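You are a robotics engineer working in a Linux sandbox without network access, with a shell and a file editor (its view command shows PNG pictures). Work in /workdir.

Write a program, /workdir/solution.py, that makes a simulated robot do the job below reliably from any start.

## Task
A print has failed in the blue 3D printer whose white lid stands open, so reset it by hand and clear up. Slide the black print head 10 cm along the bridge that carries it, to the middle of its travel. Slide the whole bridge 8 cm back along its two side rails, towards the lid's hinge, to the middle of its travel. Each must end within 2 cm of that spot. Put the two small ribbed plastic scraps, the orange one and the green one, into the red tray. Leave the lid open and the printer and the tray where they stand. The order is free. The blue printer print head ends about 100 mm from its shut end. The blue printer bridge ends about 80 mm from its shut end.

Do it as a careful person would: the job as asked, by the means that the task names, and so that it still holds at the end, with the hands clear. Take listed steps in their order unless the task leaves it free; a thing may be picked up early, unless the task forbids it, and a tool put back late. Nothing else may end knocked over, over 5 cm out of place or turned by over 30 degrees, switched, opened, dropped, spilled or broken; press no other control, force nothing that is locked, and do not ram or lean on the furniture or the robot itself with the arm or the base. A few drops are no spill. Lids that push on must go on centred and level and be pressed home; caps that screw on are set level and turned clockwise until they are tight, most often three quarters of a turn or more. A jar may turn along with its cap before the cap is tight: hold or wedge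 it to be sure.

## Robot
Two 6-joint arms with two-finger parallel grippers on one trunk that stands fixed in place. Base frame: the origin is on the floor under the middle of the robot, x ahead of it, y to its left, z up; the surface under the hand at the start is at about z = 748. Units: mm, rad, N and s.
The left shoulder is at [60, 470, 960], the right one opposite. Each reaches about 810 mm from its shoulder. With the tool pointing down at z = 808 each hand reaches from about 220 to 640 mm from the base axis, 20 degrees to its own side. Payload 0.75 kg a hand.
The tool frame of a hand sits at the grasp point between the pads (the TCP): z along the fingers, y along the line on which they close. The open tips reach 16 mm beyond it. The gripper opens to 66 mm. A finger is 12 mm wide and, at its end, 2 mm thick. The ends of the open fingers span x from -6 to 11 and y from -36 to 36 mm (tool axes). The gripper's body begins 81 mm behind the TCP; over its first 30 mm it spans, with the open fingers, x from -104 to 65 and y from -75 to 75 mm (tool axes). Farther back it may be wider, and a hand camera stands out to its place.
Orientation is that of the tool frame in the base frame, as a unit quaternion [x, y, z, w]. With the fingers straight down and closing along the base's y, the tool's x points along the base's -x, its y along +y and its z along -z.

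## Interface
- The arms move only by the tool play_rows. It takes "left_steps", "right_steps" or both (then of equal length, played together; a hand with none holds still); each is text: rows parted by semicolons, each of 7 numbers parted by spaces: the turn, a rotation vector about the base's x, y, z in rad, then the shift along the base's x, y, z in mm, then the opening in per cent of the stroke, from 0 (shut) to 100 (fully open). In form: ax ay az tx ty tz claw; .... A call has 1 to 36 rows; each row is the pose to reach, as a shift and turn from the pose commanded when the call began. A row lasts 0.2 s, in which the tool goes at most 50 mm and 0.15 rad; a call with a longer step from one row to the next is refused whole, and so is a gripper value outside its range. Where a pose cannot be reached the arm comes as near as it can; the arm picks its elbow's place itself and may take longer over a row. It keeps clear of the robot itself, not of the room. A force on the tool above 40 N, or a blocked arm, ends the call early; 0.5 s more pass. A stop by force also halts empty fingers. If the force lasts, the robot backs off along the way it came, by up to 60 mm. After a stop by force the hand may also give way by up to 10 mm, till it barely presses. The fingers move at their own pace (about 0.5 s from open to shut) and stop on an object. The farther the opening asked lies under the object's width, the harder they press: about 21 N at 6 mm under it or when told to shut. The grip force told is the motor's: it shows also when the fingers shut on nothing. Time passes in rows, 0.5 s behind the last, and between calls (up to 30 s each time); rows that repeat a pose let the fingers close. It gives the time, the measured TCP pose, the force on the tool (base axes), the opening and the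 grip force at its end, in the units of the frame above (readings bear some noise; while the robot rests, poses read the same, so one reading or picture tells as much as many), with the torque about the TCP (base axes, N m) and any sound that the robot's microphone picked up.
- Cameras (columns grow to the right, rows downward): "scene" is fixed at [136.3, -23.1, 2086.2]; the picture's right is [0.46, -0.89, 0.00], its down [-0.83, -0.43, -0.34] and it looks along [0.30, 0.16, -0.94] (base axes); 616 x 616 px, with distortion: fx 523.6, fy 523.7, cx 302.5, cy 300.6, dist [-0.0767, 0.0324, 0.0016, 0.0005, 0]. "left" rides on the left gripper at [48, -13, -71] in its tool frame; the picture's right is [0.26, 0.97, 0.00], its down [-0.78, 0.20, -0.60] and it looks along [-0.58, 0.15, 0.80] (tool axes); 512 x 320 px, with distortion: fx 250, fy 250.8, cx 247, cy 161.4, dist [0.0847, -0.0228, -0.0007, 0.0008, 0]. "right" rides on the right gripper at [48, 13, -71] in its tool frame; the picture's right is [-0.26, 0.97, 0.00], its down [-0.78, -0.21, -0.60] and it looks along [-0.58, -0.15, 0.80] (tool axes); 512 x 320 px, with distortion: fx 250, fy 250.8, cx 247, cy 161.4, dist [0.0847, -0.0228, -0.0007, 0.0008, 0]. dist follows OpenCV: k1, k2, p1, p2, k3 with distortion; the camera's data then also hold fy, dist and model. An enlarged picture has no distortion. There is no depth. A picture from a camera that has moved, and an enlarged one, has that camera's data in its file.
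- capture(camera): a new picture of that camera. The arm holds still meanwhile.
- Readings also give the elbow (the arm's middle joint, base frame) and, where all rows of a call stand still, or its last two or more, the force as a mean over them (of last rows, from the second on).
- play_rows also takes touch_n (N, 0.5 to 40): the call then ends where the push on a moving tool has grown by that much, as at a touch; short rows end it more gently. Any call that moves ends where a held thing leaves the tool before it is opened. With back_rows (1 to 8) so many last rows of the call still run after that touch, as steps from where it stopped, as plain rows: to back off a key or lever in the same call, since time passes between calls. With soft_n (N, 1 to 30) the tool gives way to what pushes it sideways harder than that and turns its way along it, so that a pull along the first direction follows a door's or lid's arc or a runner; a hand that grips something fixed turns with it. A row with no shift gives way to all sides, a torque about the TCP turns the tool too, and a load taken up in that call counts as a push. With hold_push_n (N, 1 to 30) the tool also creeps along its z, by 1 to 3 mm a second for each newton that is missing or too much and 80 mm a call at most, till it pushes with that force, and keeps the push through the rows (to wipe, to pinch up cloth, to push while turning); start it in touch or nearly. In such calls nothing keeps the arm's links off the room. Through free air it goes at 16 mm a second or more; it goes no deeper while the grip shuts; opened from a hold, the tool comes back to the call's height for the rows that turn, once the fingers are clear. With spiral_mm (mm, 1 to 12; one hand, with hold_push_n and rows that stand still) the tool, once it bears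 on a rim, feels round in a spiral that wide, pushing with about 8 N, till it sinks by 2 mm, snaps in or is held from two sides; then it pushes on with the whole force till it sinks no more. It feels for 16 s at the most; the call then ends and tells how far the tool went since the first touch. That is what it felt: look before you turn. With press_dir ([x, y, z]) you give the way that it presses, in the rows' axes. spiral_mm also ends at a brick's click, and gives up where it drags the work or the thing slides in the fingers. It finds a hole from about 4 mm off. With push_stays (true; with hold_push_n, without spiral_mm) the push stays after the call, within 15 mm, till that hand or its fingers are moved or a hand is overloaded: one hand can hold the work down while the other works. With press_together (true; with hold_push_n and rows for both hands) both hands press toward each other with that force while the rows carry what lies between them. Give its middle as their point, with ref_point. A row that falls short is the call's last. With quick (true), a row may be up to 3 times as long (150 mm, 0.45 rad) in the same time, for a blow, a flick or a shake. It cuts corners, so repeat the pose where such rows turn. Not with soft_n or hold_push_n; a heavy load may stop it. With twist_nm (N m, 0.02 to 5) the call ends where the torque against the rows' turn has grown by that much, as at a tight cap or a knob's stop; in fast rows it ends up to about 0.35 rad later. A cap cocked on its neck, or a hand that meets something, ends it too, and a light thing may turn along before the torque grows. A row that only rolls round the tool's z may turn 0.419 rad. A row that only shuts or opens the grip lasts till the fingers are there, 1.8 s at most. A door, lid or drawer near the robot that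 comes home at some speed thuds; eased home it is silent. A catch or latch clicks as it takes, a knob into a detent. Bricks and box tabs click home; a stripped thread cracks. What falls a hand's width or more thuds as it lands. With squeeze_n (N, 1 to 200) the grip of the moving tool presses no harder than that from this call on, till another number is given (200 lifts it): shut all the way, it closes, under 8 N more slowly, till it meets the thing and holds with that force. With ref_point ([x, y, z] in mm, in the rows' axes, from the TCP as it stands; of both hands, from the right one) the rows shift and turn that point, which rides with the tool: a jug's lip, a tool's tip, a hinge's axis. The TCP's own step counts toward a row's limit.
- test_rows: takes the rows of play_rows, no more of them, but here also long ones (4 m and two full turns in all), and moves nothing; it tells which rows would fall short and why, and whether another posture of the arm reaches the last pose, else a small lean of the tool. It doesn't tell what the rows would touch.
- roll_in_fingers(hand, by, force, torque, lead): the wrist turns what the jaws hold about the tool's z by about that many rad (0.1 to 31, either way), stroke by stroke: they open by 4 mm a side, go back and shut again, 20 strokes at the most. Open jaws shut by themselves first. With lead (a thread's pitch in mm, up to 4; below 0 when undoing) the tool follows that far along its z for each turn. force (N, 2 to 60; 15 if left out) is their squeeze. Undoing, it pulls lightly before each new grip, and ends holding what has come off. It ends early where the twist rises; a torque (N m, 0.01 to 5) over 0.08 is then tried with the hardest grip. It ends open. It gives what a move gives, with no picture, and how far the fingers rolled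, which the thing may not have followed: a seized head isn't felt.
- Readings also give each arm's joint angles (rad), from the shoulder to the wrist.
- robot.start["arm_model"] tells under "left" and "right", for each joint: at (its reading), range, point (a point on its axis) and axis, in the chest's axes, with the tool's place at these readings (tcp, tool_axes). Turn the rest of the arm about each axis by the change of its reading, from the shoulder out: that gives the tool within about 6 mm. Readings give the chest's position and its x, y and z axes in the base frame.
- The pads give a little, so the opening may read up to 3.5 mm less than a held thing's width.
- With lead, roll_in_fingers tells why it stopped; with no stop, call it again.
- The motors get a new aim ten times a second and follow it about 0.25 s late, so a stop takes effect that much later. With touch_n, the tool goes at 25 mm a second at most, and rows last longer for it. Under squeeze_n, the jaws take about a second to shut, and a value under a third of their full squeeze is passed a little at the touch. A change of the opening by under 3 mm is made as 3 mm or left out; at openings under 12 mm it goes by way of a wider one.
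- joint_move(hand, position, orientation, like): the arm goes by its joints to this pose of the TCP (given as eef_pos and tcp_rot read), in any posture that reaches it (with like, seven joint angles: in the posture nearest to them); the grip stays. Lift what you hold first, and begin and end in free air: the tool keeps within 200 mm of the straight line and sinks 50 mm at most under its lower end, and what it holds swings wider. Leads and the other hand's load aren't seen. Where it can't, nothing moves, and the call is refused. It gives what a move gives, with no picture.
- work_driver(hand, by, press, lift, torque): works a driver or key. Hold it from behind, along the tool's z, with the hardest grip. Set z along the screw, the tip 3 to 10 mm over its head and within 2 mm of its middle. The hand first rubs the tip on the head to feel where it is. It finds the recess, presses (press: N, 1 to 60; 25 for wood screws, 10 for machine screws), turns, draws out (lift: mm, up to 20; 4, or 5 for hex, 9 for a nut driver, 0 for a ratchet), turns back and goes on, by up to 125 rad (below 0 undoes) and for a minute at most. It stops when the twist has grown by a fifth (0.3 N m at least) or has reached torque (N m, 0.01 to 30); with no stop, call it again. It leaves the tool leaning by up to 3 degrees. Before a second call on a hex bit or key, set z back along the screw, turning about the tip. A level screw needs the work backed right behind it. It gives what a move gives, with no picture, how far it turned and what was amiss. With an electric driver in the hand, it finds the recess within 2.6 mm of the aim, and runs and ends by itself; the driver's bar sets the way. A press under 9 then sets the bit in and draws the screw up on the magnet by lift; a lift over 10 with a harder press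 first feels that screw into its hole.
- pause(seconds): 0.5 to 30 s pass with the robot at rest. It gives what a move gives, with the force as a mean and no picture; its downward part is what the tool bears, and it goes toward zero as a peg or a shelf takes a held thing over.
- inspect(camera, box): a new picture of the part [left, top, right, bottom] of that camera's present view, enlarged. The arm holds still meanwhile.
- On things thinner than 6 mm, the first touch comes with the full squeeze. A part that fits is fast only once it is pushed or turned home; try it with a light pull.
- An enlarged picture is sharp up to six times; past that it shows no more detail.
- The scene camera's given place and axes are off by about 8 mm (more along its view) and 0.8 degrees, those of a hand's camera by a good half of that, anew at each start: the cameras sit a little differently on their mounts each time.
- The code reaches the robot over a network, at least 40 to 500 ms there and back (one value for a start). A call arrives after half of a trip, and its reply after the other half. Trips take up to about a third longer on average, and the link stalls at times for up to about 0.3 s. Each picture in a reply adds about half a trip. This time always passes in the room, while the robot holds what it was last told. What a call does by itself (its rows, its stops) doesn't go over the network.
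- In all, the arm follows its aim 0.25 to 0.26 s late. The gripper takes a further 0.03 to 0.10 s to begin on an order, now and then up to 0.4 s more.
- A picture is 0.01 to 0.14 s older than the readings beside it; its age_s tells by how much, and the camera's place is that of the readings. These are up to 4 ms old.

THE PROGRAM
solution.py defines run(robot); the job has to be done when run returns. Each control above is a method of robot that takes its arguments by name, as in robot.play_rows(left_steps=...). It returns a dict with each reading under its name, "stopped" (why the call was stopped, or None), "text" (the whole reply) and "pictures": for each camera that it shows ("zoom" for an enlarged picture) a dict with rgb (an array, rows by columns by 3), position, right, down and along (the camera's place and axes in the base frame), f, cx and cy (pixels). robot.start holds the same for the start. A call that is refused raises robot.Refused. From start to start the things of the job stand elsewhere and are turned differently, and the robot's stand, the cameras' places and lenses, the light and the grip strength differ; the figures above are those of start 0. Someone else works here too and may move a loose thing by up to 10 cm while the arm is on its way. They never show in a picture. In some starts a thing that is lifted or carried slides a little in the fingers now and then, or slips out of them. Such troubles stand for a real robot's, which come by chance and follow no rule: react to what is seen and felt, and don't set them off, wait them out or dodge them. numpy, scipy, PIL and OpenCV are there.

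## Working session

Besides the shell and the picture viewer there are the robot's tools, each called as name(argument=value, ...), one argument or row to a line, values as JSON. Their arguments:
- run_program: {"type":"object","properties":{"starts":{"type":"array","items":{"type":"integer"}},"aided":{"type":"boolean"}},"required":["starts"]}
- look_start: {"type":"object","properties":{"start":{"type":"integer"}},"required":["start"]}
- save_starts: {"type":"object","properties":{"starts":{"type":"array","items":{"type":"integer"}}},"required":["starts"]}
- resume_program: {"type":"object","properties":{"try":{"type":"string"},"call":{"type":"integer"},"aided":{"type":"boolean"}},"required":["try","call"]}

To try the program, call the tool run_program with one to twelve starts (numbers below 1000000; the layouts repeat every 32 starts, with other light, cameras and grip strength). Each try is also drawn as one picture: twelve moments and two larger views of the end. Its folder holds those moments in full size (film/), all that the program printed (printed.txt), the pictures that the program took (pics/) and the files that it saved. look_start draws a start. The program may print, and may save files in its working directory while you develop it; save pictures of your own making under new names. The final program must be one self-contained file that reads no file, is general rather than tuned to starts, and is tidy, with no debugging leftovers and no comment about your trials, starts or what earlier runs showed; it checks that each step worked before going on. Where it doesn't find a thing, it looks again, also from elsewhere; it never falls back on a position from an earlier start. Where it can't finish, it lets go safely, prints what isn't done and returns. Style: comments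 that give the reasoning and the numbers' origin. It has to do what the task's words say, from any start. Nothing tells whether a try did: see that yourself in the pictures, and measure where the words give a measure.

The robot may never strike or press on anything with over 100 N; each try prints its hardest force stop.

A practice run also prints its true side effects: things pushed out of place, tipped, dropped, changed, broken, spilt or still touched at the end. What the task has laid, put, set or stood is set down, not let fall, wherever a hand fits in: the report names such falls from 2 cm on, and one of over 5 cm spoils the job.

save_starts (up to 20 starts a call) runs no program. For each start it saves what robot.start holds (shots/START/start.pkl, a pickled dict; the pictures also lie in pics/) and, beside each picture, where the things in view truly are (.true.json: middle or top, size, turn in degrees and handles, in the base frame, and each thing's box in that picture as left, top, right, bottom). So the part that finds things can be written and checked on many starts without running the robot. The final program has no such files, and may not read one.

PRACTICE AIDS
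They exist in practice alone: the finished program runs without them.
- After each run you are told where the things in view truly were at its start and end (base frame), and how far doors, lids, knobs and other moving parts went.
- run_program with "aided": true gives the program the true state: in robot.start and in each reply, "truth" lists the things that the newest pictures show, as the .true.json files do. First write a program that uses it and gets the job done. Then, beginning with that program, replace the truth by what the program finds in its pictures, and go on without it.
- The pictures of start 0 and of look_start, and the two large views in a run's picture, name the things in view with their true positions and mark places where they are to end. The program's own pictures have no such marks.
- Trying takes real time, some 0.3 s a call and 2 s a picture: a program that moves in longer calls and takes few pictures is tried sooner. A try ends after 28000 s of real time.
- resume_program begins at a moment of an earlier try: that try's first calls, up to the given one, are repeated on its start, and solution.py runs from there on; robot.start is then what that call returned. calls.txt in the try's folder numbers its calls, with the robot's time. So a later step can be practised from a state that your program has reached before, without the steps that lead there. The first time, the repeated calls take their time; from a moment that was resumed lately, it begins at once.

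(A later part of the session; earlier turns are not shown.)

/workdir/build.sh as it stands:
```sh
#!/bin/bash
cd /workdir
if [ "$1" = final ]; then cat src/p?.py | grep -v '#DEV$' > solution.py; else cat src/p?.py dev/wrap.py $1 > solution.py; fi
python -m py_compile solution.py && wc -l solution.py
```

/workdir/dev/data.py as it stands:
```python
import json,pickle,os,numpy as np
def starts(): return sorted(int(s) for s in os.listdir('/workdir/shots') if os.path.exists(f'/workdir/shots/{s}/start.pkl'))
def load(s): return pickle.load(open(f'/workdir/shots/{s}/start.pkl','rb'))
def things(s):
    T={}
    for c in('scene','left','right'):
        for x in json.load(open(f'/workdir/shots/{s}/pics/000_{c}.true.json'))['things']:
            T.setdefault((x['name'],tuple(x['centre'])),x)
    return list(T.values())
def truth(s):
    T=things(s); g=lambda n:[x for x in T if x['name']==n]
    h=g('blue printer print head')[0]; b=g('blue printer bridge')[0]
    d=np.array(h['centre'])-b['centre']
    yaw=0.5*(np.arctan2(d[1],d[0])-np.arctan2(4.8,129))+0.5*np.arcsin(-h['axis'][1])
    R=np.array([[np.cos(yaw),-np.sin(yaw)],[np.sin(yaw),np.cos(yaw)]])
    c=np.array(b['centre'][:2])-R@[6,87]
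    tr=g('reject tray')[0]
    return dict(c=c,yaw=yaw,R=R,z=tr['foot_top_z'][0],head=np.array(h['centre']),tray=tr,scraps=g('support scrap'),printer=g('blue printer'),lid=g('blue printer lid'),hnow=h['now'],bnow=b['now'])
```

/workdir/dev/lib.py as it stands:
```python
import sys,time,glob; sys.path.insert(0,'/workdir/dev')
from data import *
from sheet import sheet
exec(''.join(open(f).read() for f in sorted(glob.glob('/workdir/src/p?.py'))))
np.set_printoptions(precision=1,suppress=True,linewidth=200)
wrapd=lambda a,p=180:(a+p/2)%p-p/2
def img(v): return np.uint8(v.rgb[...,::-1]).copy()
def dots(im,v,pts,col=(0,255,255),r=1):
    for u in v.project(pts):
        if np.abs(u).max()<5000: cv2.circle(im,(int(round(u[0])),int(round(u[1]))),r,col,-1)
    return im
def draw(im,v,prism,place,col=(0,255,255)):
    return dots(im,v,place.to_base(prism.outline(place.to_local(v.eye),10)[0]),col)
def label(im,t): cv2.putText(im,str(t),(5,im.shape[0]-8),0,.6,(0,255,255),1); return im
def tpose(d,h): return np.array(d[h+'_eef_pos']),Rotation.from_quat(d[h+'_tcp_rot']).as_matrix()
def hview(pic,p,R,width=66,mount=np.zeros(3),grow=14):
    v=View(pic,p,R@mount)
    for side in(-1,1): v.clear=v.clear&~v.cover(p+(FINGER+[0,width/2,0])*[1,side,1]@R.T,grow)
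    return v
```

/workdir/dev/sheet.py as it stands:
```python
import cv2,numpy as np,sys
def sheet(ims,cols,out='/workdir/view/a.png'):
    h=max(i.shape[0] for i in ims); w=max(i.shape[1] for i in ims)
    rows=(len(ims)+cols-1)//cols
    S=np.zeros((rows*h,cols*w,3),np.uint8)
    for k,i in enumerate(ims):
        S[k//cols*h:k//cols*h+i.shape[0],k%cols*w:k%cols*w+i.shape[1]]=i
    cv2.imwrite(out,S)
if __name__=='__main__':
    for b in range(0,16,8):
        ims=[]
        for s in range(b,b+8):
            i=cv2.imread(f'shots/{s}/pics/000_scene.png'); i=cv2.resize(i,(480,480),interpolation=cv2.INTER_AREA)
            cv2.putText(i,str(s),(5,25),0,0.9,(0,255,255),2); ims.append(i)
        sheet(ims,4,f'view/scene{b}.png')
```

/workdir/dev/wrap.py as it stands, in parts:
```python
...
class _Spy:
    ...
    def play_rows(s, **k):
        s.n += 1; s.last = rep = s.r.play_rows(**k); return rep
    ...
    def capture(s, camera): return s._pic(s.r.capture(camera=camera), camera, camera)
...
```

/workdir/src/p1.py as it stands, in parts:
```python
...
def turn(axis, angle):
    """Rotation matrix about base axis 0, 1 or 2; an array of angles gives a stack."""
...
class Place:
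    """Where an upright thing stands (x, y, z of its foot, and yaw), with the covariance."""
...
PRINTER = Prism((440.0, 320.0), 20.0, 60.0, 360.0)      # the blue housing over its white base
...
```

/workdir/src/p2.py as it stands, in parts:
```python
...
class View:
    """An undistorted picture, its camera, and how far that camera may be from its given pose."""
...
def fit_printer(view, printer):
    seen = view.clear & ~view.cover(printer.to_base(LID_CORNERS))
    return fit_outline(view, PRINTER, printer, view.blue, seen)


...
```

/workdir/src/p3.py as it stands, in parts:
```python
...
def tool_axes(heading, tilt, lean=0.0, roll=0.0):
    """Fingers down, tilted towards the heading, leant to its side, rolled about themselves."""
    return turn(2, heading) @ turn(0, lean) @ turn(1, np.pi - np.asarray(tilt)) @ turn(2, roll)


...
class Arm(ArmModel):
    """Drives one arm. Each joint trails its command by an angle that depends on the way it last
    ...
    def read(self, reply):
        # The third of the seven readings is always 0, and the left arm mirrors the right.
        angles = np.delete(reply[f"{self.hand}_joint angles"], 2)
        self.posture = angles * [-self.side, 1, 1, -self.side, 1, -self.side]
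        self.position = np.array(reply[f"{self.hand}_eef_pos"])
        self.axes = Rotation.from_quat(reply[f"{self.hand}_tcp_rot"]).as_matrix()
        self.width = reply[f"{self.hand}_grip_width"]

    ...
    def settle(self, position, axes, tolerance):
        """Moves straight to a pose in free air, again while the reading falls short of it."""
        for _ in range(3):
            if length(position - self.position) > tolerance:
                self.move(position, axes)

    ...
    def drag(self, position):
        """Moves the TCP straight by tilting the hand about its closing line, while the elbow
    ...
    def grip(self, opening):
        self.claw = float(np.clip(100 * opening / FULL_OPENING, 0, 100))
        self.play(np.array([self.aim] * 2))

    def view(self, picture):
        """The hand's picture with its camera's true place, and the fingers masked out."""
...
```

run_program(
  starts=[4,6,10,15,1,11,30,21],
  aided=true,
)

```text
start 4: the program ran to its end; ended at 43 s after 28 calls; force stops 1, the hardest at 40 N; side effects: none; picture: runs/011_start4/film.png
truly, at the start (base frame, mm): blue printer print head middle [682.0, 594.0, 1082.0], slid to 0.0 (shut 0.0, open 200.0); blue printer bridge middle [553.0, 582.0, 1088.0], slid to 160.0 (shut 0.0, open 165.0); support scrap middle [367.0, 64.0, 764.0], turned 53.0 degrees; reject tray middle [650.0, 107.0, 776.0], turned 106.0 degrees; support scrap middle [464.0, 72.0, 764.0], turned -82.0 degrees; blue printer lid middle [564.0, 286.0, 1274.0], turned to 100.0 degrees (shut 0.0, open 100.0); blue printer lift frame middle [601.0, 430.0, 1085.0], slid to 0.4 (shut 0.0, open 144.0)
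truly, at the end (base frame, mm): blue printer print head middle [607.0, 518.0, 1081.0], slid to 79.5 (shut 0.0, open 200.0); blue printer bridge middle [558.0, 510.0, 1087.0], slid to 88.3 (shut 0.0, open 165.0); support scrap middle [367.0, 64.0, 764.0], turned 53.0 degrees; reject tray middle [650.0, 107.0, 776.0], turned 106.0 degrees; support scrap middle [464.0, 72.0, 764.0], turned -82.0 degrees; blue printer lift frame middle [601.0, 430.0, 1084.0], slid to 1.3 (shut 0.0, open 144.0); blue printer door middle [526.0, 655.0, 991.0], turned to 0.0 degrees (shut 0.0, open 110.0); blue printer middle [553.0, 494.0, 936.0], turned -177.0 degrees; blue printer lid middle [564.0, 286.0, 1274.0], turned to 100.0 degrees (shut 0.0, open 100.0); printer mains cord middle [451.0, 272.0, 775.0]
truly, parts that move: blue printer print head slides from 0 (shut) to 200 (open) mm: 0 at the start, 0 to 79.6 on the way, 79.5 at the end; blue printer bridge slides from 0 (shut) to 165 (open) mm: 160 at the start, 82.6 to 163.4 on the way, 88.3 at the end; blue printer lid turns from 0 (shut) to 100 (open) degrees: 100 at the start, 100 to 100 on the way, 100 at the end; blue printer lift frame slides from 0 (shut) to 144 (open) mm: 0.4 at the start, 0.4 to 1.3 on the way, 1.3 at the end; blue printer door turns from 0 (shut) to 110 (open) degrees: 0 at the start, 0 to 0 on the way, 0 at the end

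start 6: the program ran to its end; ended at 44 s after 35 calls; force stops 1, the hardest at 40 N; side effects: none; picture: runs/011_start6/film.png
truly, at the start (base frame, mm): blue printer print head middle [736.0, 644.0, 1076.0], slid to 0.0 (shut 0.0, open 200.0); blue printer bridge middle [607.0, 635.0, 1082.0], slid to 160.0 (shut 0.0, open 165.0); support scrap middle [515.0, 233.0, 757.0], turned 10.0 degrees; reject tray middle [723.0, 189.0, 770.0], turned 46.0 degrees; support scrap middle [511.0, -33.0, 757.0], turned 137.0 degrees; blue printer lid middle [611.0, 339.0, 1268.0], turned to 100.0 degrees (shut 0.0, open 100.0); filament spool middle [446.0, 542.0, 896.0], turned -88.0 degrees; blue printer lift frame middle [651.0, 483.0, 1079.0], slid to 0.4 (shut 0.0, open 144.0)
truly, at the end (base frame, mm): blue printer print head middle [728.0, 555.0, 1058.0], slid to 10.6 (shut 0.0, open 200.0); blue printer bridge middle [610.0, 546.0, 1063.0], slid to 70.8 (shut 0.0, open 165.0); support scrap middle [515.0, 233.0, 757.0], turned 10.0 degrees; reject tray middle [723.0, 189.0, 770.0], turned 46.0 degrees; support scrap middle [511.0, -33.0, 757.0], turned 137.0 degrees
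truly, parts that move: blue printer print head slides from 0 (shut) to 200 (open) mm: 0 at the start, 0 to 10.8 on the way, 10.6 at the end; blue printer bridge slides from 0 (shut) to 165 (open) mm: 160 at the start, 70.8 to 161.5 on the way, 70.8 at the end; blue printer lid turns from 0 (shut) to 100 (open) degrees: 100 at the start, 100 to 100 on the way, 100 at the end; blue printer lift frame slides from 0 (shut) to 144 (open) mm: 0.4 at the start, 0.4 to 18.7 on the way, 18.7 at the end; blue printer door turns from 0 (shut) to 110 (open) degrees: 0 at the start, 0 to 0 on the way, 0 at the end; blue printer power switch turns from -12 (shut) to 12 (open) degrees: -12 at the start, -12 to -12 on the way, -12 at the end; blue printer stop button slides from 0 (shut) to 3 (open) mm: -0 at the start, -0 to -0 on the way, -0 at the end; blue printer print button slides from 0 (shut) to 3 (open) mm: -0 at the start, -0 to -0 on the way, -0 at the end

start 10: the program ran to its end; ended at 54 s after 35 calls; force stops 1, the hardest at 40 N; side effects: none; picture: runs/011_start10/film.png
truly, at the start (base frame, mm): blue printer print head middle [699.0, 239.0, 1072.0], slid to 0.0 (shut 0.0, open 200.0); blue printer bridge middle [571.0, 250.0, 1077.0], slid to 160.0 (shut 0.0, open 165.0); support scrap middle [445.0, -63.0, 754.0], turned 92.0 degrees; reject tray middle [560.0, -203.0, 766.0], turned 80.0 degrees; support scrap middle [390.0, -382.0, 754.0], turned -20.0 degrees
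truly, at the end (base frame, mm): blue printer print head middle [646.0, 221.0, 1062.0], slid to 50.7 (shut 0.0, open 200.0); blue printer bridge middle [568.0, 226.0, 1068.0], slid to 135.9 (shut 0.0, open 165.0); support scrap middle [445.0, -63.0, 754.0], turned 92.0 degrees; reject tray middle [560.0, -203.0, 766.0], turned 80.0 degrees; support scrap middle [390.0, -382.0, 754.0], turned -20.0 degrees; filament spool middle [398.0, 182.0, 892.0], turned -97.0 degrees; blue printer power switch middle [440.0, 342.0, 854.0], turned to -12.0 degrees (shut -12.0, open 12.0)
truly, parts that move: blue printer print head slides from 0 (shut) to 200 (open) mm: 0 at the start, 0 to 50.7 on the way, 50.7 at the end; blue printer bridge slides from 0 (shut) to 165 (open) mm: 160 at the start, 121.2 to 160 on the way, 135.9 at the end; blue printer lid turns from 0 (shut) to 100 (open) degrees: 100 at the start, 100 to 100 on the way, 100 at the end; blue printer lift frame slides from 0 (shut) to 144 (open) mm: 0.4 at the start, 0.4 to 9.8 on the way, 9.8 at the end; blue printer door turns from 0 (shut) to 110 (open) degrees: 0 at the start, 0 to 0 on the way, 0 at the end; blue printer power switch turns from -12 (shut) to 12 (open) degrees: -12 at the start, -12 to -12 on the way, -12 at the end

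start 15: the program ran to its end; ended at 48 s after 36 calls; force stops 1, the hardest at 40 N; side effects: none; picture: runs/011_start15/film.png
truly, at the start (base frame, mm): blue printer print head middle [697.0, 241.0, 1067.0], slid to 0.0 (shut 0.0, open 200.0); blue printer bridge middle [568.0, 246.0, 1073.0], slid to 160.0 (shut 0.0, open 165.0); support scrap middle [371.0, -44.0, 749.0], turned -22.0 degrees; reject tray middle [592.0, -213.0, 761.0], turned -165.0 degrees; support scrap middle [450.0, -209.0, 749.0], turned -140.0 degrees
truly, at the end (base frame, mm): blue printer print head middle [687.0, 209.0, 1064.0], slid to 7.4 (shut 0.0, open 200.0); blue printer bridge middle [565.0, 214.0, 1069.0], slid to 128.0 (shut 0.0, open 165.0); support scrap middle [371.0, -44.0, 749.0], turned -22.0 degrees; reject tray middle [592.0, -213.0, 761.0], turned -165.0 degrees; support scrap middle [450.0, -209.0, 749.0], turned -140.0 degrees; filament spool middle [398.0, 172.0, 887.0], turned -95.0 degrees
truly, parts that move: blue printer print head slides from 0 (shut) to 200 (open) mm: 0 at the start, 0 to 7.4 on the way, 7.4 at the end; blue printer bridge slides from 0 (shut) to 165 (open) mm: 160 at the start, 122.3 to 160 on the way, 128 at the end; blue printer lid turns from 0 (shut) to 100 (open) degrees: 100 at the start, 100 to 100 on the way, 100 at the end; blue printer lift frame slides from 0 (shut) to 144 (open) mm: 0.4 at the start, 0.4 to 3.6 on the way, 3.6 at the end; blue printer door turns from 0 (shut) to 110 (open) degrees: 0 at the start, 0 to 0 on the way, 0 at the end

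start 1: the program ran to its end; ended at 39 s after 29 calls; force stops 1, the hardest at 40 N; side effects: none; picture: runs/011_start1/film.png
truly, at the start (base frame, mm): blue printer print head middle [664.0, 295.0, 1084.0], slid to 0.0 (shut 0.0, open 200.0); blue printer bridge middle [535.0, 281.0, 1090.0], slid to 160.0 (shut 0.0, open 165.0); support scrap middle [399.0, -270.0, 766.0], turned -11.0 degrees; reject tray middle [625.0, -221.0, 778.0], turned 161.0 degrees; support scrap middle [349.0, -213.0, 766.0], turned 161.0 degrees; blue printer door middle [507.0, 355.0, 993.0], turned to 0.0 degrees (shut 0.0, open 110.0); blue printer power switch middle [389.0, 348.0, 866.0], turned to -12.0 degrees (shut -12.0, open 12.0); blue printer print button middle [492.0, 352.0, 868.0], slid to -0.0 (shut 0.0, open 3.0); blue printer level button middle [534.0, 355.0, 868.0], slid to -0.0 (shut 0.0, open 3.0); filament spool middle [378.0, 183.0, 904.0], turned -86.0 degrees; blue printer load button middle [576.0, 358.0, 868.0], slid to -0.0 (shut 0.0, open 3.0); blue printer lift frame middle [585.0, 131.0, 1087.0], slid to 0.4 (shut 0.0, open 144.0)
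truly, at the end (base frame, mm): blue printer print head middle [576.0, 273.0, 1083.0], slid to 88.8 (shut 0.0, open 200.0); blue printer bridge middle [537.0, 265.0, 1089.0], slid to 143.8 (shut 0.0, open 165.0); support scrap middle [399.0, -270.0, 766.0], turned -11.0 degrees; reject tray middle [625.0, -221.0, 778.0], turned 161.0 degrees; support scrap middle [349.0, -213.0, 766.0], turned 161.0 degrees; blue printer lift frame middle [585.0, 131.0, 1086.0], slid to 0.9 (shut 0.0, open 144.0); blue printer door middle [507.0, 355.0, 993.0], turned to 0.0 degrees (shut 0.0, open 110.0); build plate middle [579.0, 213.0, 908.0], turned -176.0 degrees; blue printer middle [536.0, 194.0, 938.0], turned -176.0 degrees; filament spool middle [378.0, 183.0, 904.0], turned -86.0 degrees; blue printer lid middle [550.0, -14.0, 1276.0], turned to 100.0 degrees (shut 0.0, open 100.0)
truly, parts that move: blue printer print head slides from 0 (shut) to 200 (open) mm: 0 at the start, 0 to 88.8 on the way, 88.8 at the end; blue printer bridge slides from 0 (shut) to 165 (open) mm: 160 at the start, 126.1 to 163 on the way, 143.8 at the end; blue printer door turns from 0 (shut) to 110 (open) degrees: 0 at the start, 0 to 0 on the way, 0 at the end; blue printer power switch turns from -12 (shut) to 12 (open) degrees: -12 at the start, -12 to -12 on the way, -12 at the end; blue printer print button slides from 0 (shut) to 3 (open) mm: -0 at the start, -0 to -0 on the way, -0 at the end; blue printer level button slides from 0 (shut) to 3 (open) mm: -0 at the start, -0 to -0 on the way, -0 at the end; blue printer load button slides from 0 (shut) to 3 (open) mm: -0 at the start, -0 to -0 on the way, -0 at the end; blue printer lift frame slides from 0 (shut) to 144 (open) mm: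 0.4 at the start, 0.4 to 0.9 on the way, 0.9 at the end

start 11: the program ran to its end; ended at 44 s after 27 calls; force stops 1, the hardest at 40 N; side effects: none; picture: runs/011_start11/film.png
truly, at the start (base frame, mm): blue printer print head middle [726.0, 653.0, 1068.0], slid to 0.0 (shut 0.0, open 200.0); blue printer bridge middle [597.0, 638.0, 1073.0], slid to 160.0 (shut 0.0, open 165.0); support scrap middle [526.0, 122.0, 750.0], turned -4.0 degrees; reject tray middle [729.0, 235.0, 762.0], turned -4.0 degrees; support scrap middle [596.0, 163.0, 750.0], turned -78.0 degrees
truly, at the end (base frame, mm): blue printer print head middle [635.0, 566.0, 1066.0], slid to 97.5 (shut 0.0, open 200.0); blue printer bridge middle [604.0, 559.0, 1072.0], slid to 80.4 (shut 0.0, open 165.0); support scrap middle [526.0, 122.0, 750.0], turned -4.0 degrees; reject tray middle [729.0, 235.0, 762.0], turned -4.0 degrees; support scrap middle [596.0, 163.0, 750.0], turned -78.0 degrees; blue printer lift frame middle [648.0, 488.0, 1069.0], slid to 2.1 (shut 0.0, open 144.0); blue printer door middle [568.0, 711.0, 977.0], turned to 0.0 degrees (shut 0.0, open 110.0); build plate middle [642.0, 570.0, 892.0], turned -176.0 degrees; blue printer middle [598.0, 551.0, 922.0], turned -176.0 degrees; filament spool middle [441.0, 538.0, 888.0], turned -86.0 degrees; blue printer lid middle [615.0, 343.0, 1260.0], turned to 100.0 degrees (shut 0.0, open 100.0)
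truly, parts that move: blue printer print head slides from 0 (shut) to 200 (open) mm: 0 at the start, 0 to 97.5 on the way, 97.5 at the end; blue printer bridge slides from 0 (shut) to 165 (open) mm: 160 at the start, 79 to 160.6 on the way, 80.4 at the end; blue printer lid turns from 0 (shut) to 100 (open) degrees: 100 at the start, 100 to 100 on the way, 100 at the end; blue printer lift frame slides from 0 (shut) to 144 (open) mm: 0.5 at the start, 0.5 to 2.1 on the way, 2.1 at the end; blue printer door turns from 0 (shut) to 110 (open) degrees: 0 at the start, 0 to 0 on the way, 0 at the end; blue printer power switch turns from -12 (shut) to 12 (open) degrees: -12 at the start, -12 to -12 on the way, -12 at the end

start 30: the program ran to its end; ended at 52 s after 40 calls; force stops 0; side effects: none; picture: runs/011_start30/film.png
truly, at the start (base frame, mm): blue printer print head middle [618.0, 366.0, 1072.0], slid to 0.0 (shut 0.0, open 200.0); blue printer bridge middle [490.0, 349.0, 1078.0], slid to 160.0 (shut 0.0, open 165.0); support scrap middle [403.0, -232.0, 753.0], turned 40.0 degrees; reject tray middle [643.0, -93.0, 766.0], turned -173.0 degrees; support scrap middle [552.0, -269.0, 753.0], turned -73.0 degrees; blue printer door middle [459.0, 421.0, 981.0], turned to 0.0 degrees (shut 0.0, open 110.0)
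truly, at the end (base frame, mm): blue printer print head middle [524.0, 286.0, 1071.0], slid to 102.0 (shut 0.0, open 200.0); blue printer bridge middle [497.0, 278.0, 1077.0], slid to 89.4 (shut 0.0, open 165.0); support scrap middle [403.0, -232.0, 753.0], turned 40.0 degrees; reject tray middle [643.0, -93.0, 766.0], turned -173.0 degrees; support scrap middle [552.0, -269.0, 753.0], turned -73.0 degrees; filament spool middle [336.0, 245.0, 892.0], turned -84.0 degrees; blue printer door middle [459.0, 421.0, 981.0], turned to 0.0 degrees (shut 0.0, open 110.0)
truly, parts that move: blue printer print head slides from 0 (shut) to 200 (open) mm: 0 at the start, 0 to 102.3 on the way, 102 at the end; blue printer bridge slides from 0 (shut) to 165 (open) mm: 160 at the start, 85.4 to 163.2 on the way, 89.4 at the end; blue printer door turns from 0 (shut) to 110 (open) degrees: 0 at the start, 0 to 0 on the way, 0 at the end; blue printer lid turns from 0 (shut) to 100 (open) degrees: 100 at the start, 100 to 100 on the way, 100 at the end; blue printer lift frame slides from 0 (shut) to 144 (open) mm: 0.4 at the start, 0.4 to 1.1 on the way, 1.1 at the end; blue printer power switch turns from -12 (shut) to 12 (open) degrees: -12 at the start, -12 to -12 on the way, -12 at the end

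start 21: the program ran to its end; ended at 43 s after 28 calls; force stops 1, the hardest at 40 N; side effects: none; picture: runs/011_start21/film.png
truly, at the start (base frame, mm): blue printer print head middle [659.0, 217.0, 1074.0], slid to 0.0 (shut 0.0, open 200.0); blue printer bridge middle [530.0, 225.0, 1080.0], slid to 160.0 (shut 0.0, open 165.0); support scrap middle [300.0, -345.0, 756.0], turned -150.0 degrees; reject tray middle [569.0, -209.0, 769.0], turned 18.0 degrees; support scrap middle [367.0, -263.0, 756.0], turned 155.0 degrees; blue printer door middle [514.0, 302.0, 984.0], turned to 0.0 degrees (shut 0.0, open 110.0); blue printer power switch middle [397.0, 315.0, 856.0], turned to -12.0 degrees (shut -12.0, open 12.0); filament spool middle [359.0, 154.0, 895.0], turned -96.0 degrees
truly, at the end (base frame, mm): blue printer print head middle [568.0, 205.0, 1074.0], slid to 89.5 (shut 0.0, open 200.0); blue printer bridge middle [528.0, 205.0, 1079.0], slid to 139.9 (shut 0.0, open 165.0); support scrap middle [300.0, -345.0, 756.0], turned -150.0 degrees; reject tray middle [569.0, -209.0, 769.0], turned 18.0 degrees; support scrap middle [367.0, -263.0, 756.0], turned 155.0 degrees; blue printer lift frame middle [554.0, 68.0, 1077.0], slid to 1.0 (shut 0.0, open 144.0); blue printer door middle [514.0, 302.0, 984.0], turned to 0.0 degrees (shut 0.0, open 110.0); build plate middle [562.0, 150.0, 899.0], turned 174.0 degrees; blue printer middle [516.0, 138.0, 929.0], turned 174.0 degrees; filament spool middle [359.0, 154.0, 895.0], turned -96.0 degrees; blue printer lid middle [496.0, -69.0, 1267.0], turned to 100.0 degrees (shut 0.0, open 100.0)
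truly, parts that move: blue printer print head slides from 0 (shut) to 200 (open) mm: 0 at the start, 0 to 89.5 on the way, 89.5 at the end; blue printer bridge slides from 0 (shut) to 165 (open) mm: 160 at the start, 125.2 to 160.7 on the way, 139.9 at the end; blue printer door turns from 0 (shut) to 110 (open) degrees: 0 at the start, 0 to 0 on the way, 0 at the end; blue printer power switch turns from -12 (shut) to 12 (open) degrees: -12 at the start, -12 to -12 on the way, -12 at the end; blue printer lid turns from 0 (shut) to 100 (open) degrees: 100 at the start, 100 to 100 on the way, 100 at the end; blue printer lift frame slides from 0 (shut) to 144 (open) mm: 0.4 at the start, 0.4 to 1 on the way, 1 at the end
```

```bash
cd /workdir && for s in 4 6 10 1 21; do echo "== $s"; sed 's/  */ /g' runs/011_start$s/printed.txt | awk '/^gantry/{n++} n>=4' | grep -v "^printer\|park\|scene\|^calls" | sed "s/('print head', //; s/('bridge', //; s/('lift frame', //" | cut -c1-150 | head -14; done
```

```text
== 4
gantry [40. 0.] spare 0.32
 #19 l slide to [ 648. 515. 1140.] err [-1. 2.2 -5.6] way ++-++- lead [ -8 14 -43 14 18 -15] F [-26 -3 -14] w 65.8 bend 0.73
 #20 l settle to [ 648. 515. 1140.] err [0.8 2. 0.2] way -+-++- lead [-10 10 -35 11 14 -8] F [-27 -1 -15] w 65.8 bend 0.70
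 #21 pic6 left [0.0), 82.6), 1.1)]
 #23 l settle to [ 675. 516. 1098.] err [ 0.6 -3.7 -8.5] way -+---+ lead [ -7 3 -19 15 1 -12] F [-12 0 -1] w 65.8 bend 0.72
 #24 l settle to [ 675. 516. 1098.] err [ 2.8 -1.9 0.3] way +--++- lead [ -4 -34 -37 13 14 -13] F [ -2 0 -11] w 65.8 bend 0.70
 #25 pic7 left [0.0), 82.6), 1.1)]
width 41.5
 #27 l slide to [ 579. 508. 1099.] err [26.9 5.7 -0.9] way +--+++ lead [0 0 0 0 0 0] F [-13 -1 0] w 46.4 bend 0.66
stopped in row 13 (left hand): the force on the tool passed its limit at 40 N (the readings are from after the stop); the commanded pose is now the me
Traceback (most recent call last):
 File "solution.py", line 1055, in run
 job.reset_printer()
 ~~~~~~~~~~~~~~~~~^^
== 6
gantry [56. 0.] spare 0.30
 #22 l slide to [ 701. 559. 1124.] err [ 0.9 -0.7 -1.5] way -+---+ lead [ -8 -2 -14 5 -13 0] F [-23 -4 -8] w 65.9 bend 0.80
 #23 pic7 left [0.0), 79.5), 0.8), ('print button', -0.0)]
no fit
 #25 l settle to [ 734. 559. 1087.] err [-1. 0.3 12.3] way -+-+-- lead [-10 15 -18 13 2 -21] F [-25 -2 0] w 65.9 bend 0.71
 #26 l settle to [ 734. 559. 1087.] err [-0.2 -0.3 5.2] way -+-++- lead [-10 23 -22 19 20 -22] F [ 6 3 12] w 65.9 bend 0.71
 #27 l settle to [ 734. 559. 1087.] err [ 0.1 -0.8 -5.4] way ++-++- lead [-10 15 -19 18 8 -18] F [-25 -2 -1] w 65.9 bend 0.71
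 #28 pic8 left [0.0), 76.5), 16.8), ('print button', -0.0)]
width 42.2
 #30 l slide to [ 634. 560. 1080.] err [90.2 -1.1 -0.2] way +--++- lead [0 0 0 0 0 0] F [-10 -2 0] w 42.5 bend 0.69
stopped in row 7 (left hand): the force on the tool passed its limit at 40 N (the readings are from after the stop); the commanded pose is now the mea
 #32 l settle to [ 703. 559. 1136.] err [ 2.6 -0.7 8.9] way +--++- lead [ 0 -35 2 9 14 -13] F [-3 0 -9] w 65.9 bend 0.63
 
== 10
gantry [54. 0.] spare 0.25
 #21 l slide to [ 647. 209. 1122.] err [ 1.2 3. -5.7] way ++-+-- lead [ 9 -4 -8 -14 -17 13] F [-19 9 -7] w 65.9 bend 0.75
 #22 l settle to [ 647. 209. 1122.] err [ 2.1 -0.6 -2.7] way -----+ lead [ 6 -31 -3 -22 -11 19] F [ 2 -1 -1] w 65.9 bend 0.74
 #23 pic6 left [0.0), 122.1), 0.6)]
no fit
 #25 l settle to [ 679. 206. 1084.] err [-1.5 -0.1 8.1] way ++---+ lead [ 11 5 0 -26 -12 23] F [-22 12 -2] w 65.9 bend 0.65
 #26 l settle to [ 679. 206. 1084.] err [-0.2 -0.9 5.1] way +++--+ lead [ 13 10 5 -26 -11 21] F [-10 3 6] w 65.9 bend 0.65
 #27 l settle to [ 679. 206. 1084.] err [-0. -0.9 -0.1] way +++++- lead [ 12 12 3 -18 1 16] F [-4 0 8] w 65.9 bend 0.66
 #28 pic7 left [0.0), 121.3), 7.2)]
width 42.5
 #30 l slide to [ 580. 217. 1081.] err [50.5 5. 1.4] way ----++ lead [0 0 0 0 0 0] F [-15 6 0] w 45.5 bend 0.64
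stopped in row 13 (left hand): the force on the tool passed its limit at 40 N (the readings are from after the stop); the commanded pose is now the me
 #32 l settle to [ 615. 224. 1143.] err [ 3.1 2.3 12.6] way -+--++ lead [ -4 -13 3 -9 29 10] F [-15 8 -12] w 65.9 bend 0.45
 #33 l settle to [ 615. 224. 1143.] err [ 2.6 -2.4 -9.6] way -++++- lead [-3 1 20 -4 20 6] F [5 0 6] w 65.9 bend 0.44
== 1
gantry [46. 0.] spare 0.24
 #20 l slide to [ 626. 257. 1140.] err [ 3.3 1.9 -8.2] way ++-+-+ lead [ 0 0 -24 0 8 1] F [-20 10 -9] w 66.0 bend 0.66
 #21 l settle to [ 626. 257. 1140.] err [ 2.3 -2.6 -3.5] way ----+- lead [ 3 -41 -17 -14 9 8] F [-1 1 -7] w 66.0 bend 0.64
 #22 pic6 left [0.0), 127.6), ('print button', -0.0), 0.6)]
 #24 l settle to [ 656. 257. 1097.] err [-3.4 -3.2 -1.3] way ++---- lead [ 6 4 -23 -8 0 1] F [-16 6 -5] w 66.0 bend 0.65
 #25 l settle to [ 656. 257. 1097.] err [ 0.4 1. -0.7] way ++-+-- lead [ 6 5 -27 -5 3 2] F [-22 10 -7] w 66.0 bend 0.65
 #26 pic7 left [0.0), 127.6), ('print button', -0.0), 0.6)]
width 41.5
 #28 l slide to [ 557. 253. 1097.] err [14.2 16.9 -0.1] way ----++ lead [0 0 0 0 0 0] F [0 0 0] w 46.5 bend 0.62
stopped in row 16 (left hand): the force on the tool passed its limit at 40 N (the readings are from after the stop); the commanded pose is now the me
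Traceback (most recent call last):
 File "solution.py", line 1055, in run
 job.reset_printer()
 ~~~~~~~~~~~~~~~~~^^
== 21
gantry [50. 0.] spare 0.29
 #21 l slide to [ 611. 185. 1129.] err [-1.9 -0.4 -1.9] way ++-+-- lead [ 7 10 -38 -10 8 9] F [-18 12 -9] w 65.5 bend 0.75
 #22 pic6 left [0.0), 127.1), 0.7)]
 #24 l settle to [ 643. 179. 1091.] err [1.6 1.6 0.9] way ++---+ lead [ 4 8 -34 -9 9 10] F [-22 13 -7] w 65.5 bend 0.66
 #25 pic7 left [0.0), 127.1), 0.7)]
width 42.1
 #27 l slide to [ 546. 191. 1092.] err [15.5 10.6 -1.6] way ----++ lead [0 0 0 0 0 0] F [-19 13 -10] w 46.3 bend 0.61
stopped in row 16 (left hand): the force on the tool passed its limit at 40 N (the readings are from after the stop); the commanded pose is now the me
Traceback (most recent call last):
 File "solution.py", line 1055, in run
 job.reset_printer()
 ~~~~~~~~~~~~~~~~~^^
 File "solution.py", line 841, in reset_printer
 head = head + self.slide((head[0] - 15, head[1] - 3, 346), 40, 66, [miss * [1, 0], miss])
```

```bash
cd /workdir/dev && cat > logs.py <<'E'
from lib import *
def getlog(d):
    st,L=pickle.load(open(f'/workdir/runs/{d}/log.pkl','rb')); return st,L
def raw(e): return np.uint8(e['pic']['rgb'][...,::-1]).copy()
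if __name__=='__main__':
    ims=[]
    for a in sys.argv[1:]:
        d,ks=a.split(':'); st,L=getlog(d)
        for k in ks.split(','):
            im=raw(L[int(k)])
            if im.shape[0]>320: im=cv2.resize(im,(320,320),interpolation=cv2.INTER_AREA)
            ims.append(label(im,f'{d[4:]} {k}'))
    sheet(ims,3)
E
python logs.py 011_start1:3,6,7 011_start21:3,6,7 011_start30:6,7,8
```

```text
(no output)
```

View /workdir/view/a.png

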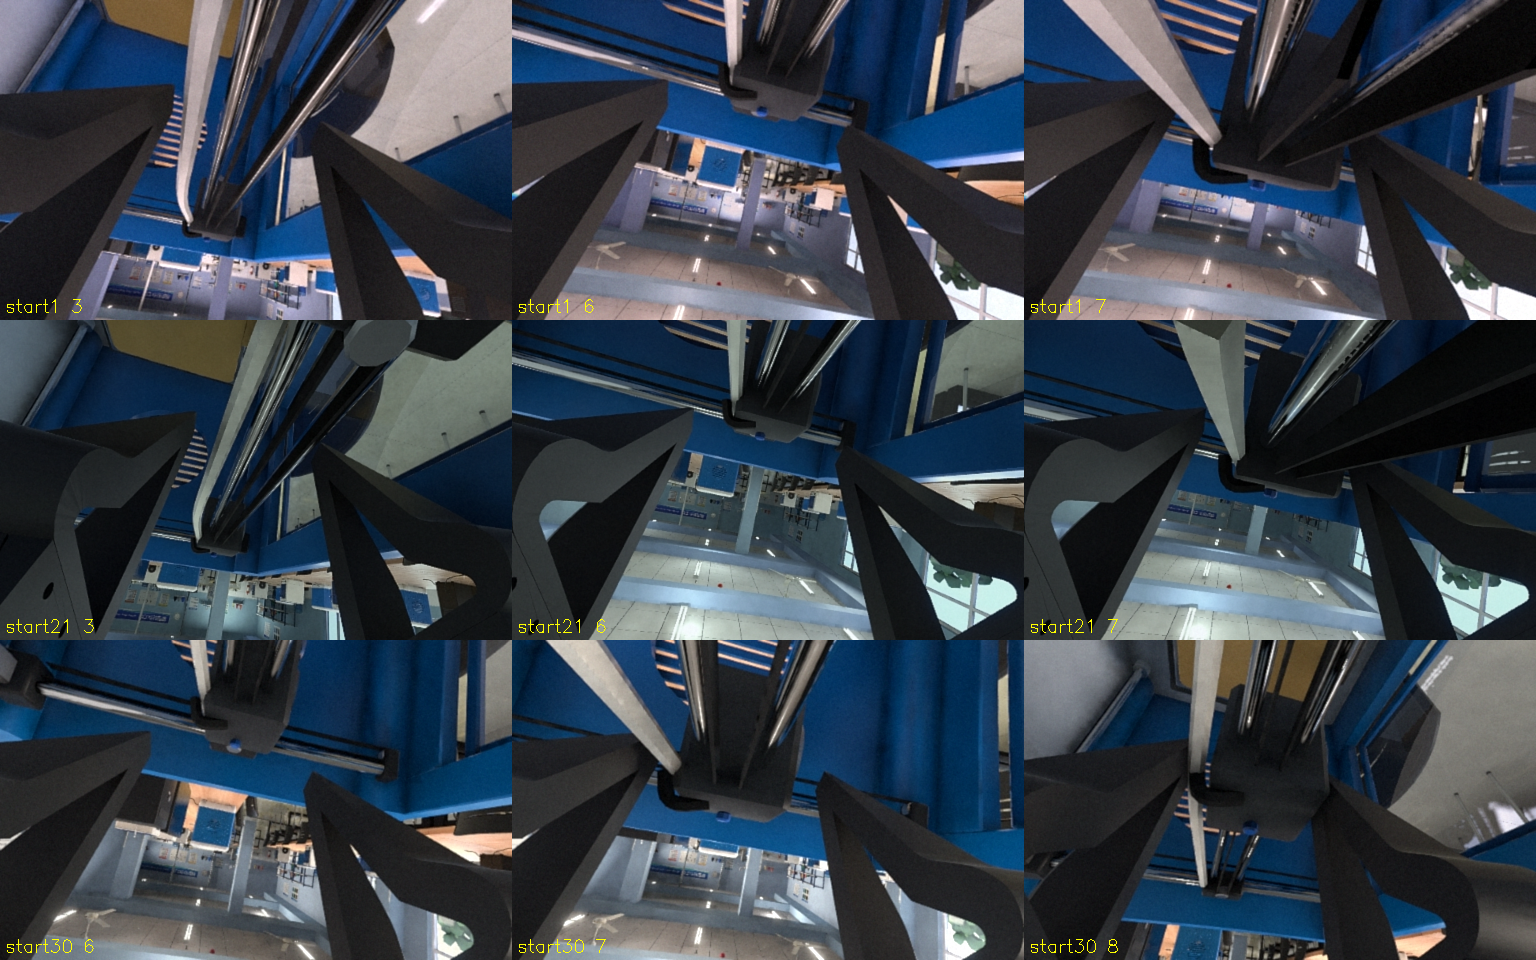

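```bash
cd /workdir && cat > dev/x1.py <<'E'
def run(robot):
    spy=_Spy(robot); a=Arm(spy,'left'); a.lags=np.array([[-8,-33,-28,-12,-8,-10],[6,8,-5,12,12,10]])/1000
    a.aim=a.posture+np.array([4,8,-34,-9,9,10])/1000
    X=turn(2,np.radians(-5.8))[:,0]; p0=a.position.copy()
    def st():
        r=robot.capture(camera='left'); print([x['now'] for x in r['truth'] if x['name'][13:18] in('print','bridg','lift ') and 'button' not in x['name']])
    for sq in (6,10,15):
        robot.play_rows(left_steps='0 0 0 0 0 0 0;'*5+'0 0 0 0 0 0 0',squeeze_n=sq); a.grip(0); print('SQ',sq,a.width,spy.last['left_grip_force'])
        try:
            for d in (20,45,70,95):
                a.drag(p0-d*X); print('   gf',spy.last['left_grip_force'],spy.last['left_ft_torque'])
        except Trouble as e: print(e)
        st()
        try: a.drag(p0)
        except Trouble as e: print(e)
        st()
        a.grip(66); a.settle(p0,tool_axes(np.radians(-5.8),np.radians(50)),3)
    print(' '*3000)
E
./build.sh dev/x1.py; sed -n 24,28p runs/011_start21/calls.txt | cut -c1-100
```

```text
1119 solution.py
24 33.7 s play_rows
25 34.0 s capture
26 36.0 s play_rows
27 40.6 s play_rows
28 42.9 s play_rows
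```

resume_program(
  try="011_start21",
  call=24,
  aided=true,
)

```text
start 21: the program crashed; ended at 97 s after 32 calls; force stops 4, the hardest at 40 N; side effects: none; picture: runs/012_start21/film.png
truly, at the start (base frame, mm): blue printer print head middle [659.0, 217.0, 1074.0], slid to 0.0 (shut 0.0, open 200.0); blue printer bridge middle [530.0, 225.0, 1080.0], slid to 160.0 (shut 0.0, open 165.0); support scrap middle [300.0, -345.0, 756.0], turned -150.0 degrees; reject tray middle [569.0, -209.0, 769.0], turned 18.0 degrees; support scrap middle [367.0, -263.0, 756.0], turned 155.0 degrees; blue printer door middle [514.0, 302.0, 984.0], turned to 0.0 degrees (shut 0.0, open 110.0); blue printer power switch middle [397.0, 315.0, 856.0], turned to -12.0 degrees (shut -12.0, open 12.0); filament spool middle [359.0, 154.0, 895.0], turned -96.0 degrees
truly, at the end (base frame, mm): blue printer print head middle [564.0, 210.0, 1065.0], slid to 94.2 (shut 0.0, open 200.0); blue printer bridge middle [529.0, 209.0, 1071.0], slid to 143.8 (shut 0.0, open 165.0); support scrap middle [300.0, -345.0, 756.0], turned -150.0 degrees; reject tray middle [569.0, -209.0, 769.0], turned 18.0 degrees; support scrap middle [367.0, -263.0, 756.0], turned 155.0 degrees; blue printer lift frame middle [554.0, 68.0, 1068.0], slid to 9.6 (shut 0.0, open 144.0); blue printer door middle [514.0, 302.0, 984.0], turned to 0.0 degrees (shut 0.0, open 110.0); build plate middle [562.0, 150.0, 899.0], turned 174.0 degrees; blue printer middle [516.0, 138.0, 929.0], turned 174.0 degrees; blue printer lid middle [496.0, -69.0, 1267.0], turned to 100.0 degrees (shut 0.0, open 100.0); filament spool middle [359.0, 154.0, 895.0], turned -96.0 degrees
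truly, parts that move: blue printer print head slides from 0 (shut) to 200 (open) mm: 0 at the start, 0 to 94.3 on the way, 94.2 at the end; blue printer bridge slides from 0 (shut) to 165 (open) mm: 160 at the start, 122.4 to 160.7 on the way, 143.8 at the end; blue printer door turns from 0 (shut) to 110 (open) degrees: 0 at the start, 0 to 0 on the way, 0 at the end; blue printer power switch turns from -12 (shut) to 12 (open) degrees: -12 at the start, -12 to -12 on the way, -12 at the end; blue printer lid turns from 0 (shut) to 100 (open) degrees: 100 at the start, 100 to 100 on the way, 100 at the end; blue printer lift frame slides from 0 (shut) to 144 (open) mm: 0.4 at the start, 0.4 to 9.6 on the way, 9.6 at the end
 limit at 40 N (the readings are from after the stop); the commanded pose is now the measured one
[94.2, 130.2, 7.5]
  #15 l settle    to [ 644.  180. 1092.] err [-2.8 -0.  17.9] way --++-- lead [ -5 -22   2  14 -16 -15] F [ 28 -16   9] w 66.0 bend 0.62
  #16 l settle    to [ 644.  180. 1092.] err [-0.4 -0.   0.2] way ++++-- lead [  0  31 -16   5  -1  -9] F [ 2 -2  7] w 66.0 bend 0.67
SQ 15 32.5 14.2
  #18 l run       to [ 624.  182. 1092.] err [ 5.2  4.2 -0.4] way ----++ lead [-22 -47 -17  -9   9  -4] F [27 -8 -2] w 33.8 bend 0.61
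   gf 17.5 [0.0, -0.53, -0.1]
  #19 l run       to [ 599.  185. 1092.] err [ 5.2 -3.5 18.9] way ----++ lead [0 0 0 0 0 0] F [-14   9  -9] w 0.0 bend 0.53
stopped in row 4 (left hand): the held thing left the tool; the commanded pose is now the measured one
[94.2, 132.3, 7.9]
  #20 l run       to [ 644.  180. 1092.] err [ 4.3 -7.8  5.6] way ++-+-- lead [  7  46 -24  -1  12   3] F [-8  1  8] w 0.0 bend 0.46
[94.2, 130.1, 8.9]
  #22 l settle    to [ 644.  180. 1092.] err [ 4.6 -0.1  6.1] way --++-- lead [  0 -30   6   8   4  -5] F [ 20 -12   4] w 0.0 bend 0.63
  #23 l settle    to [ 644.  180. 1092.] err [3.6 5.3 6.7] way --++++ lead [0 0 0 0 0 0] F [-12   7  -5] w 0.0 bend 0.64
Traceback (most recent call last):
  File "solution.py", line 1118, in run
    a.grip(66); a.settle(p0,tool_axes(np.radians(-5.8),np.radians(50)),3)
                ~~~~~~~~^^^^^^^^^^^^^^^^^^^^^^^^^^^^^^^^^^^^^^^^^^^^^^^^^
  File "solution.py", line 675, in settle
    self.move(position, axes)
    ~~~~~~~~~^^^^^^^^^^^^^^^^
  File "solution.py", line 669, in move
    self.follow(postures, pace, free)
    ~~~~~~~~~~~^^^^^^^^^^^^^^^^^^^^^^
  File "solution.py", line 1089, in _f
    try: _follow(self, postures, pace, free)
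         ~~~~~~~^^^^^^^^^^^^^^^^^^^^^^^^^^^^
  File "solution.py", line 661, in follow
    self.play(np.column_stack([np.interp(marks, rows, joint) for joint in np.transpose(aims)]))
    ~~~~~~~~~^^^^^^^^^^^^^^^^^^^^^^^^^^^^^^^^^^^^^^^^^^^^^^^^^^^^^^^^^^^^^^^^^^^^^^^^^^^^^^^^^^
  File "solution.py", line 645, in play
    raise Trouble(reply["stopped"])
<run_path>.Trouble: stopped in row 2 (left hand): the force on the tool passed its limit at 40 N (the readings are from after the stop); the commanded pose is now the measured one
```

```bash
cd /workdir && sed 's/  */ /g' runs/$(ls runs | tail -1)/printed.txt | cut -c1-150
```

```text
SQ 6 42.6 6.8
 #2 l run to [ 624. 182. 1092.] err [ 3.8 0.3 -1.9] way ----++ lead [-10 -44 -15 -13 15 2] F [ 9 0 -1] w 42.6 bend 0.61
 gf 7.1 [0.08, -0.4, -0.08]
 #3 l run to [ 599. 185. 1092.] err [ 5.1 0.3 -1.4] way ----++ lead [-11 -45 -15 -16 19 7] F [16 -6 0] w 44.2 bend 0.58
 gf 7.0 [0.03, -0.43, 0.09]
 #4 l run to [ 574. 187. 1092.] err [ 2.1 1.9 -1.7] way ----++ lead [-13 -40 -20 -11 7 11] F [ -5 8 -11] w 45.8 bend 0.55
 gf 8.0 [-0.06, -0.41, 0.16]
 #5 l run to [ 550. 190. 1092.] err [4.7 1.3 0.8] way ----+- lead [-11 -42 -12 -17 15 3] F [ 7 0 -1] w 47.3 bend 0.51
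 gf 8.2 [-0.1, -0.36, -0.05]
[93.9, 128.7, 1.2]
 #6 l run to [ 644. 180. 1092.] err [-91. 8.6 3.1] way ++-+-- lead [0 0 0 0 0 0] F [-6 3 -7] w 47.6 bend 0.49
stopped in row 3 (left hand): the force on the tool passed its limit at 40 N (the readings are from after the stop); the commanded pose is now the mea
[93.9, 126.6, 1.5]
 #8 l settle to [ 644. 180. 1092.] err [-0.3 5.1 5.6] way ++++-- lead [ 0 30 -32 9 12 0] F [ 3 -2 7] w 66.0 bend 0.68
 #9 l settle to [ 644. 180. 1092.] err [-0.2 3.7 3. ] way -+--++ lead [-14 47 -48 1 26 4] F [-18 14 -3] w 66.0 bend 0.67
 #10 l settle to [ 644. 180. 1092.] err [-0.4 -0.1 -0.2] way -+-++- lead [-15 55 -63 3 39 0] F [-19 14 -2] w 66.0 bend 0.67
SQ 10 32.8 9.6
 #12 l run to [ 624. 182. 1092.] err [ 6.1 4.6 -3.4] way +---++ lead [0 0 0 0 0 0] F [-16 11 -6] w 33.3 bend 0.61
stopped in row 9 (left hand): the force on the tool passed its limit at 40 N (the readings are from after the stop); the commanded pose is now the mea
[94.2, 135.6, 7.4]
 #13 l run to [ 644. 180. 1092.] err [-10.4 0.3 -3.4] way -+-+-- lead [0 0 0 0 0 0] F [ 26 -17 12] w 33.3 bend 0.56
stopped in row 3 (left hand): the force on the tool passed its limit at 40 N (the readings are from after the stop); the commanded pose is now the mea
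[94.2, 130.2, 7.5]
 #15 l settle to [ 644. 180. 1092.] err [-2.8 -0. 17.9] way --++-- lead [ -5 -22 2 14 -16 -15] F [ 28 -16 9] w 66.0 bend 0.62
 #16 l settle to [ 644. 180. 1092.] err [-0.4 -0. 0.2] way ++++-- lead [ 0 31 -16 5 -1 -9] F [ 2 -2 7] w 66.0 bend 0.67
SQ 15 32.5 14.2
 #18 l run to [ 624. 182. 1092.] err [ 5.2 4.2 -0.4] way ----++ lead [-22 -47 -17 -9 9 -4] F [27 -8 -2] w 33.8 bend 0.61
 gf 17.5 [0.0, -0.53, -0.1]
 #19 l run to [ 599. 185. 1092.] err [ 5.2 -3.5 18.9] way ----++ lead [0 0 0 0 0 0] F [-14 9 -9] w 0.0 bend 0.53
stopped in row 4 (left hand): the held thing left the tool; the commanded pose is now the measured one
[94.2, 132.3, 7.9]
 #20 l run to [ 644. 180. 1092.] err [ 4.3 -7.8 5.6] way ++-+-- lead [ 7 46 -24 -1 12 3] F [-8 1 8] w 0.0 bend 0.46
[94.2, 130.1, 8.9]
 #22 l settle to [ 644. 180. 1092.] err [ 4.6 -0.1 6.1] way --++-- lead [ 0 -30 6 8 4 -5] F [ 20 -12 4] w 0.0 bend 0.63
 #23 l settle to [ 644. 180. 1092.] err [3.6 5.3 6.7] way --++++ lead [0 0 0 0 0 0] F [-12 7 -5] w 0.0 bend 0.64
Traceback (most recent call last):
 File "solution.py", line 1118, in run
 a.grip(66); a.settle(p0,tool_axes(np.radians(-5.8),np.radians(50)),3)
 ~~~~~~~~^^^^^^^^^^^^^^^^^^^^^^^^^^^^^^^^^^^^^^^^^^^^^^^^^
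 File "solution.py", line 675, in settle
 self.move(position, axes)
 ~~~~~~~~~^^^^^^^^^^^^^^^^
 File "solution.py", line 669, in move
 self.follow(postures, pace, free)
 ~~~~~~~~~~~^^^^^^^^^^^^^^^^^^^^^^
 File "solution.py", line 1089, in _f
 try: _follow(self, postures, pace, free)
 ~~~~~~~^^^^^^^^^^^^^^^^^^^^^^^^^^^^
 File "solution.py", line 661, in follow
 self.play(np.column_stack([np.interp(marks, rows, joint) for joint in np.transpose(aims)]))
 ~~~~~~~~~^^^^^^^^^^^^^^^^^^^^^^^^^^^^^^^^^^^^^^^^^^^^^^^^^^^^^^^^^^^^^^^^^^^^^^^^^^^^^^^^^^
 File "solution.py", line 645, in play
 raise Trouble(reply["stopped"])
<run_path>.Trouble: stopped in row 2 (left hand): the force on the tool passed its limit at 40 N (the readings are from after the stop); the commanded
```

```bash
cd /workdir/dev && cat >> logs.py <<'E'
class Rb: pass
def replay(d):
    """views of a run as the program would have built them"""
    st,L=getlog(d); r=Rb(); r.start=st; A={h:Arm(r,h) for h in('left','right')}
    V0={h:A[h].view(st['pictures'][h]) for h in A}
    for e in L:
        if e['cam']=='scene': e['view']=View(e['pic'])
        else:
            a=A[e['cam']]; a.read(e['read']); e['view']=a.view(e['pic']); e['p'],e['R'],e['w'],e['mount']=a.position,a.axes,a.width,a.mount
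    return st,V0,L
def tplace(d):
    s=int(d.split('start')[1])
    t=truth(s); return Place([*t['c'],t['z'],t['yaw']])
E
cat > t_bias.py <<'E'
from logs import *
ims=[]
for d in sorted(os.listdir('/workdir/runs')):
    if not(d.startswith('011') or d=='010_start0'): continue
    st,V0,L=replay(d); P=tplace(d); line=d[4:].ljust(8)
    for k,v in enumerate([L[0]['view'],L[1]['view']]+[e['view'] for e in L if e['cam']=='scene'][:1]):
        f=fit_printer(v,Place(P.pose,(25,25,25,.02)))
        line+=str(f and (f[0].pose-P.pose)*[1,1,1,57.3]).ljust(28)
        if f and d[4:] in('start0','start1') : ims.append(draw(img(v),f[1],PRINTER,f[0]))
    print(line,L[1]['mount'])
sheet(ims,3)
E
python t_bias.py
```

```text
start0  [ 4.   1.  -7.8 -0.1]       [  6.4   2.2 -12.2  -0.1]   [-12.   15.9 -23.7   0. ]    [-0.2 -1.   0.7]
start1  [ 4.9  6.3 -4.8  0. ]       [-1.9  1.8 -4.   0.1]        [-4.3  1.9  3.4]
start10 [  2.4   7.8 -24.8  -0.1]   [-0.9 -2.1 -4.1  0.1]       [-10.5  -5.6  -6.    0.4]    [-1.6  4.6  2.4]
start11 [ 4.1  5.5 -6.5  0.1]       [-0.   1.4 -5.3  0.1]        [-4.9 -1.   2.3]
start15 [  1.6  12.1 -19.    0. ]   [-3.9  4.7 -7.   0.1]       [ -6.3  -2.5 -12.8   0.1]    [-5.   0.   4.5]
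start21 [  9.5   7.4 -21.2  -0.2]   [ 4.  -0.4 -4.9  0. ]        [  3.1  -3.7 -10.8]
start30 [ 8.9 11.2 -7.7  0.2]       [-4.5  6.  -7.   0.2]       [  2.5 -12.1 -24.2  -0. ]    [ 3.4  6.3 -3.1]
start4  [ 4.2  4.9 -3.7  0.3]       [-1.2  1.8 -3.1  0.3]        [-3.6 -0.8  0.7]
start6  [  8.8   8.  -21.8  -0.2]   [ 1.5 -4.3  1.1  0. ]       [ 14.1   0.1 -40.   -0.1]    [0.7 1.6 2.1]
```

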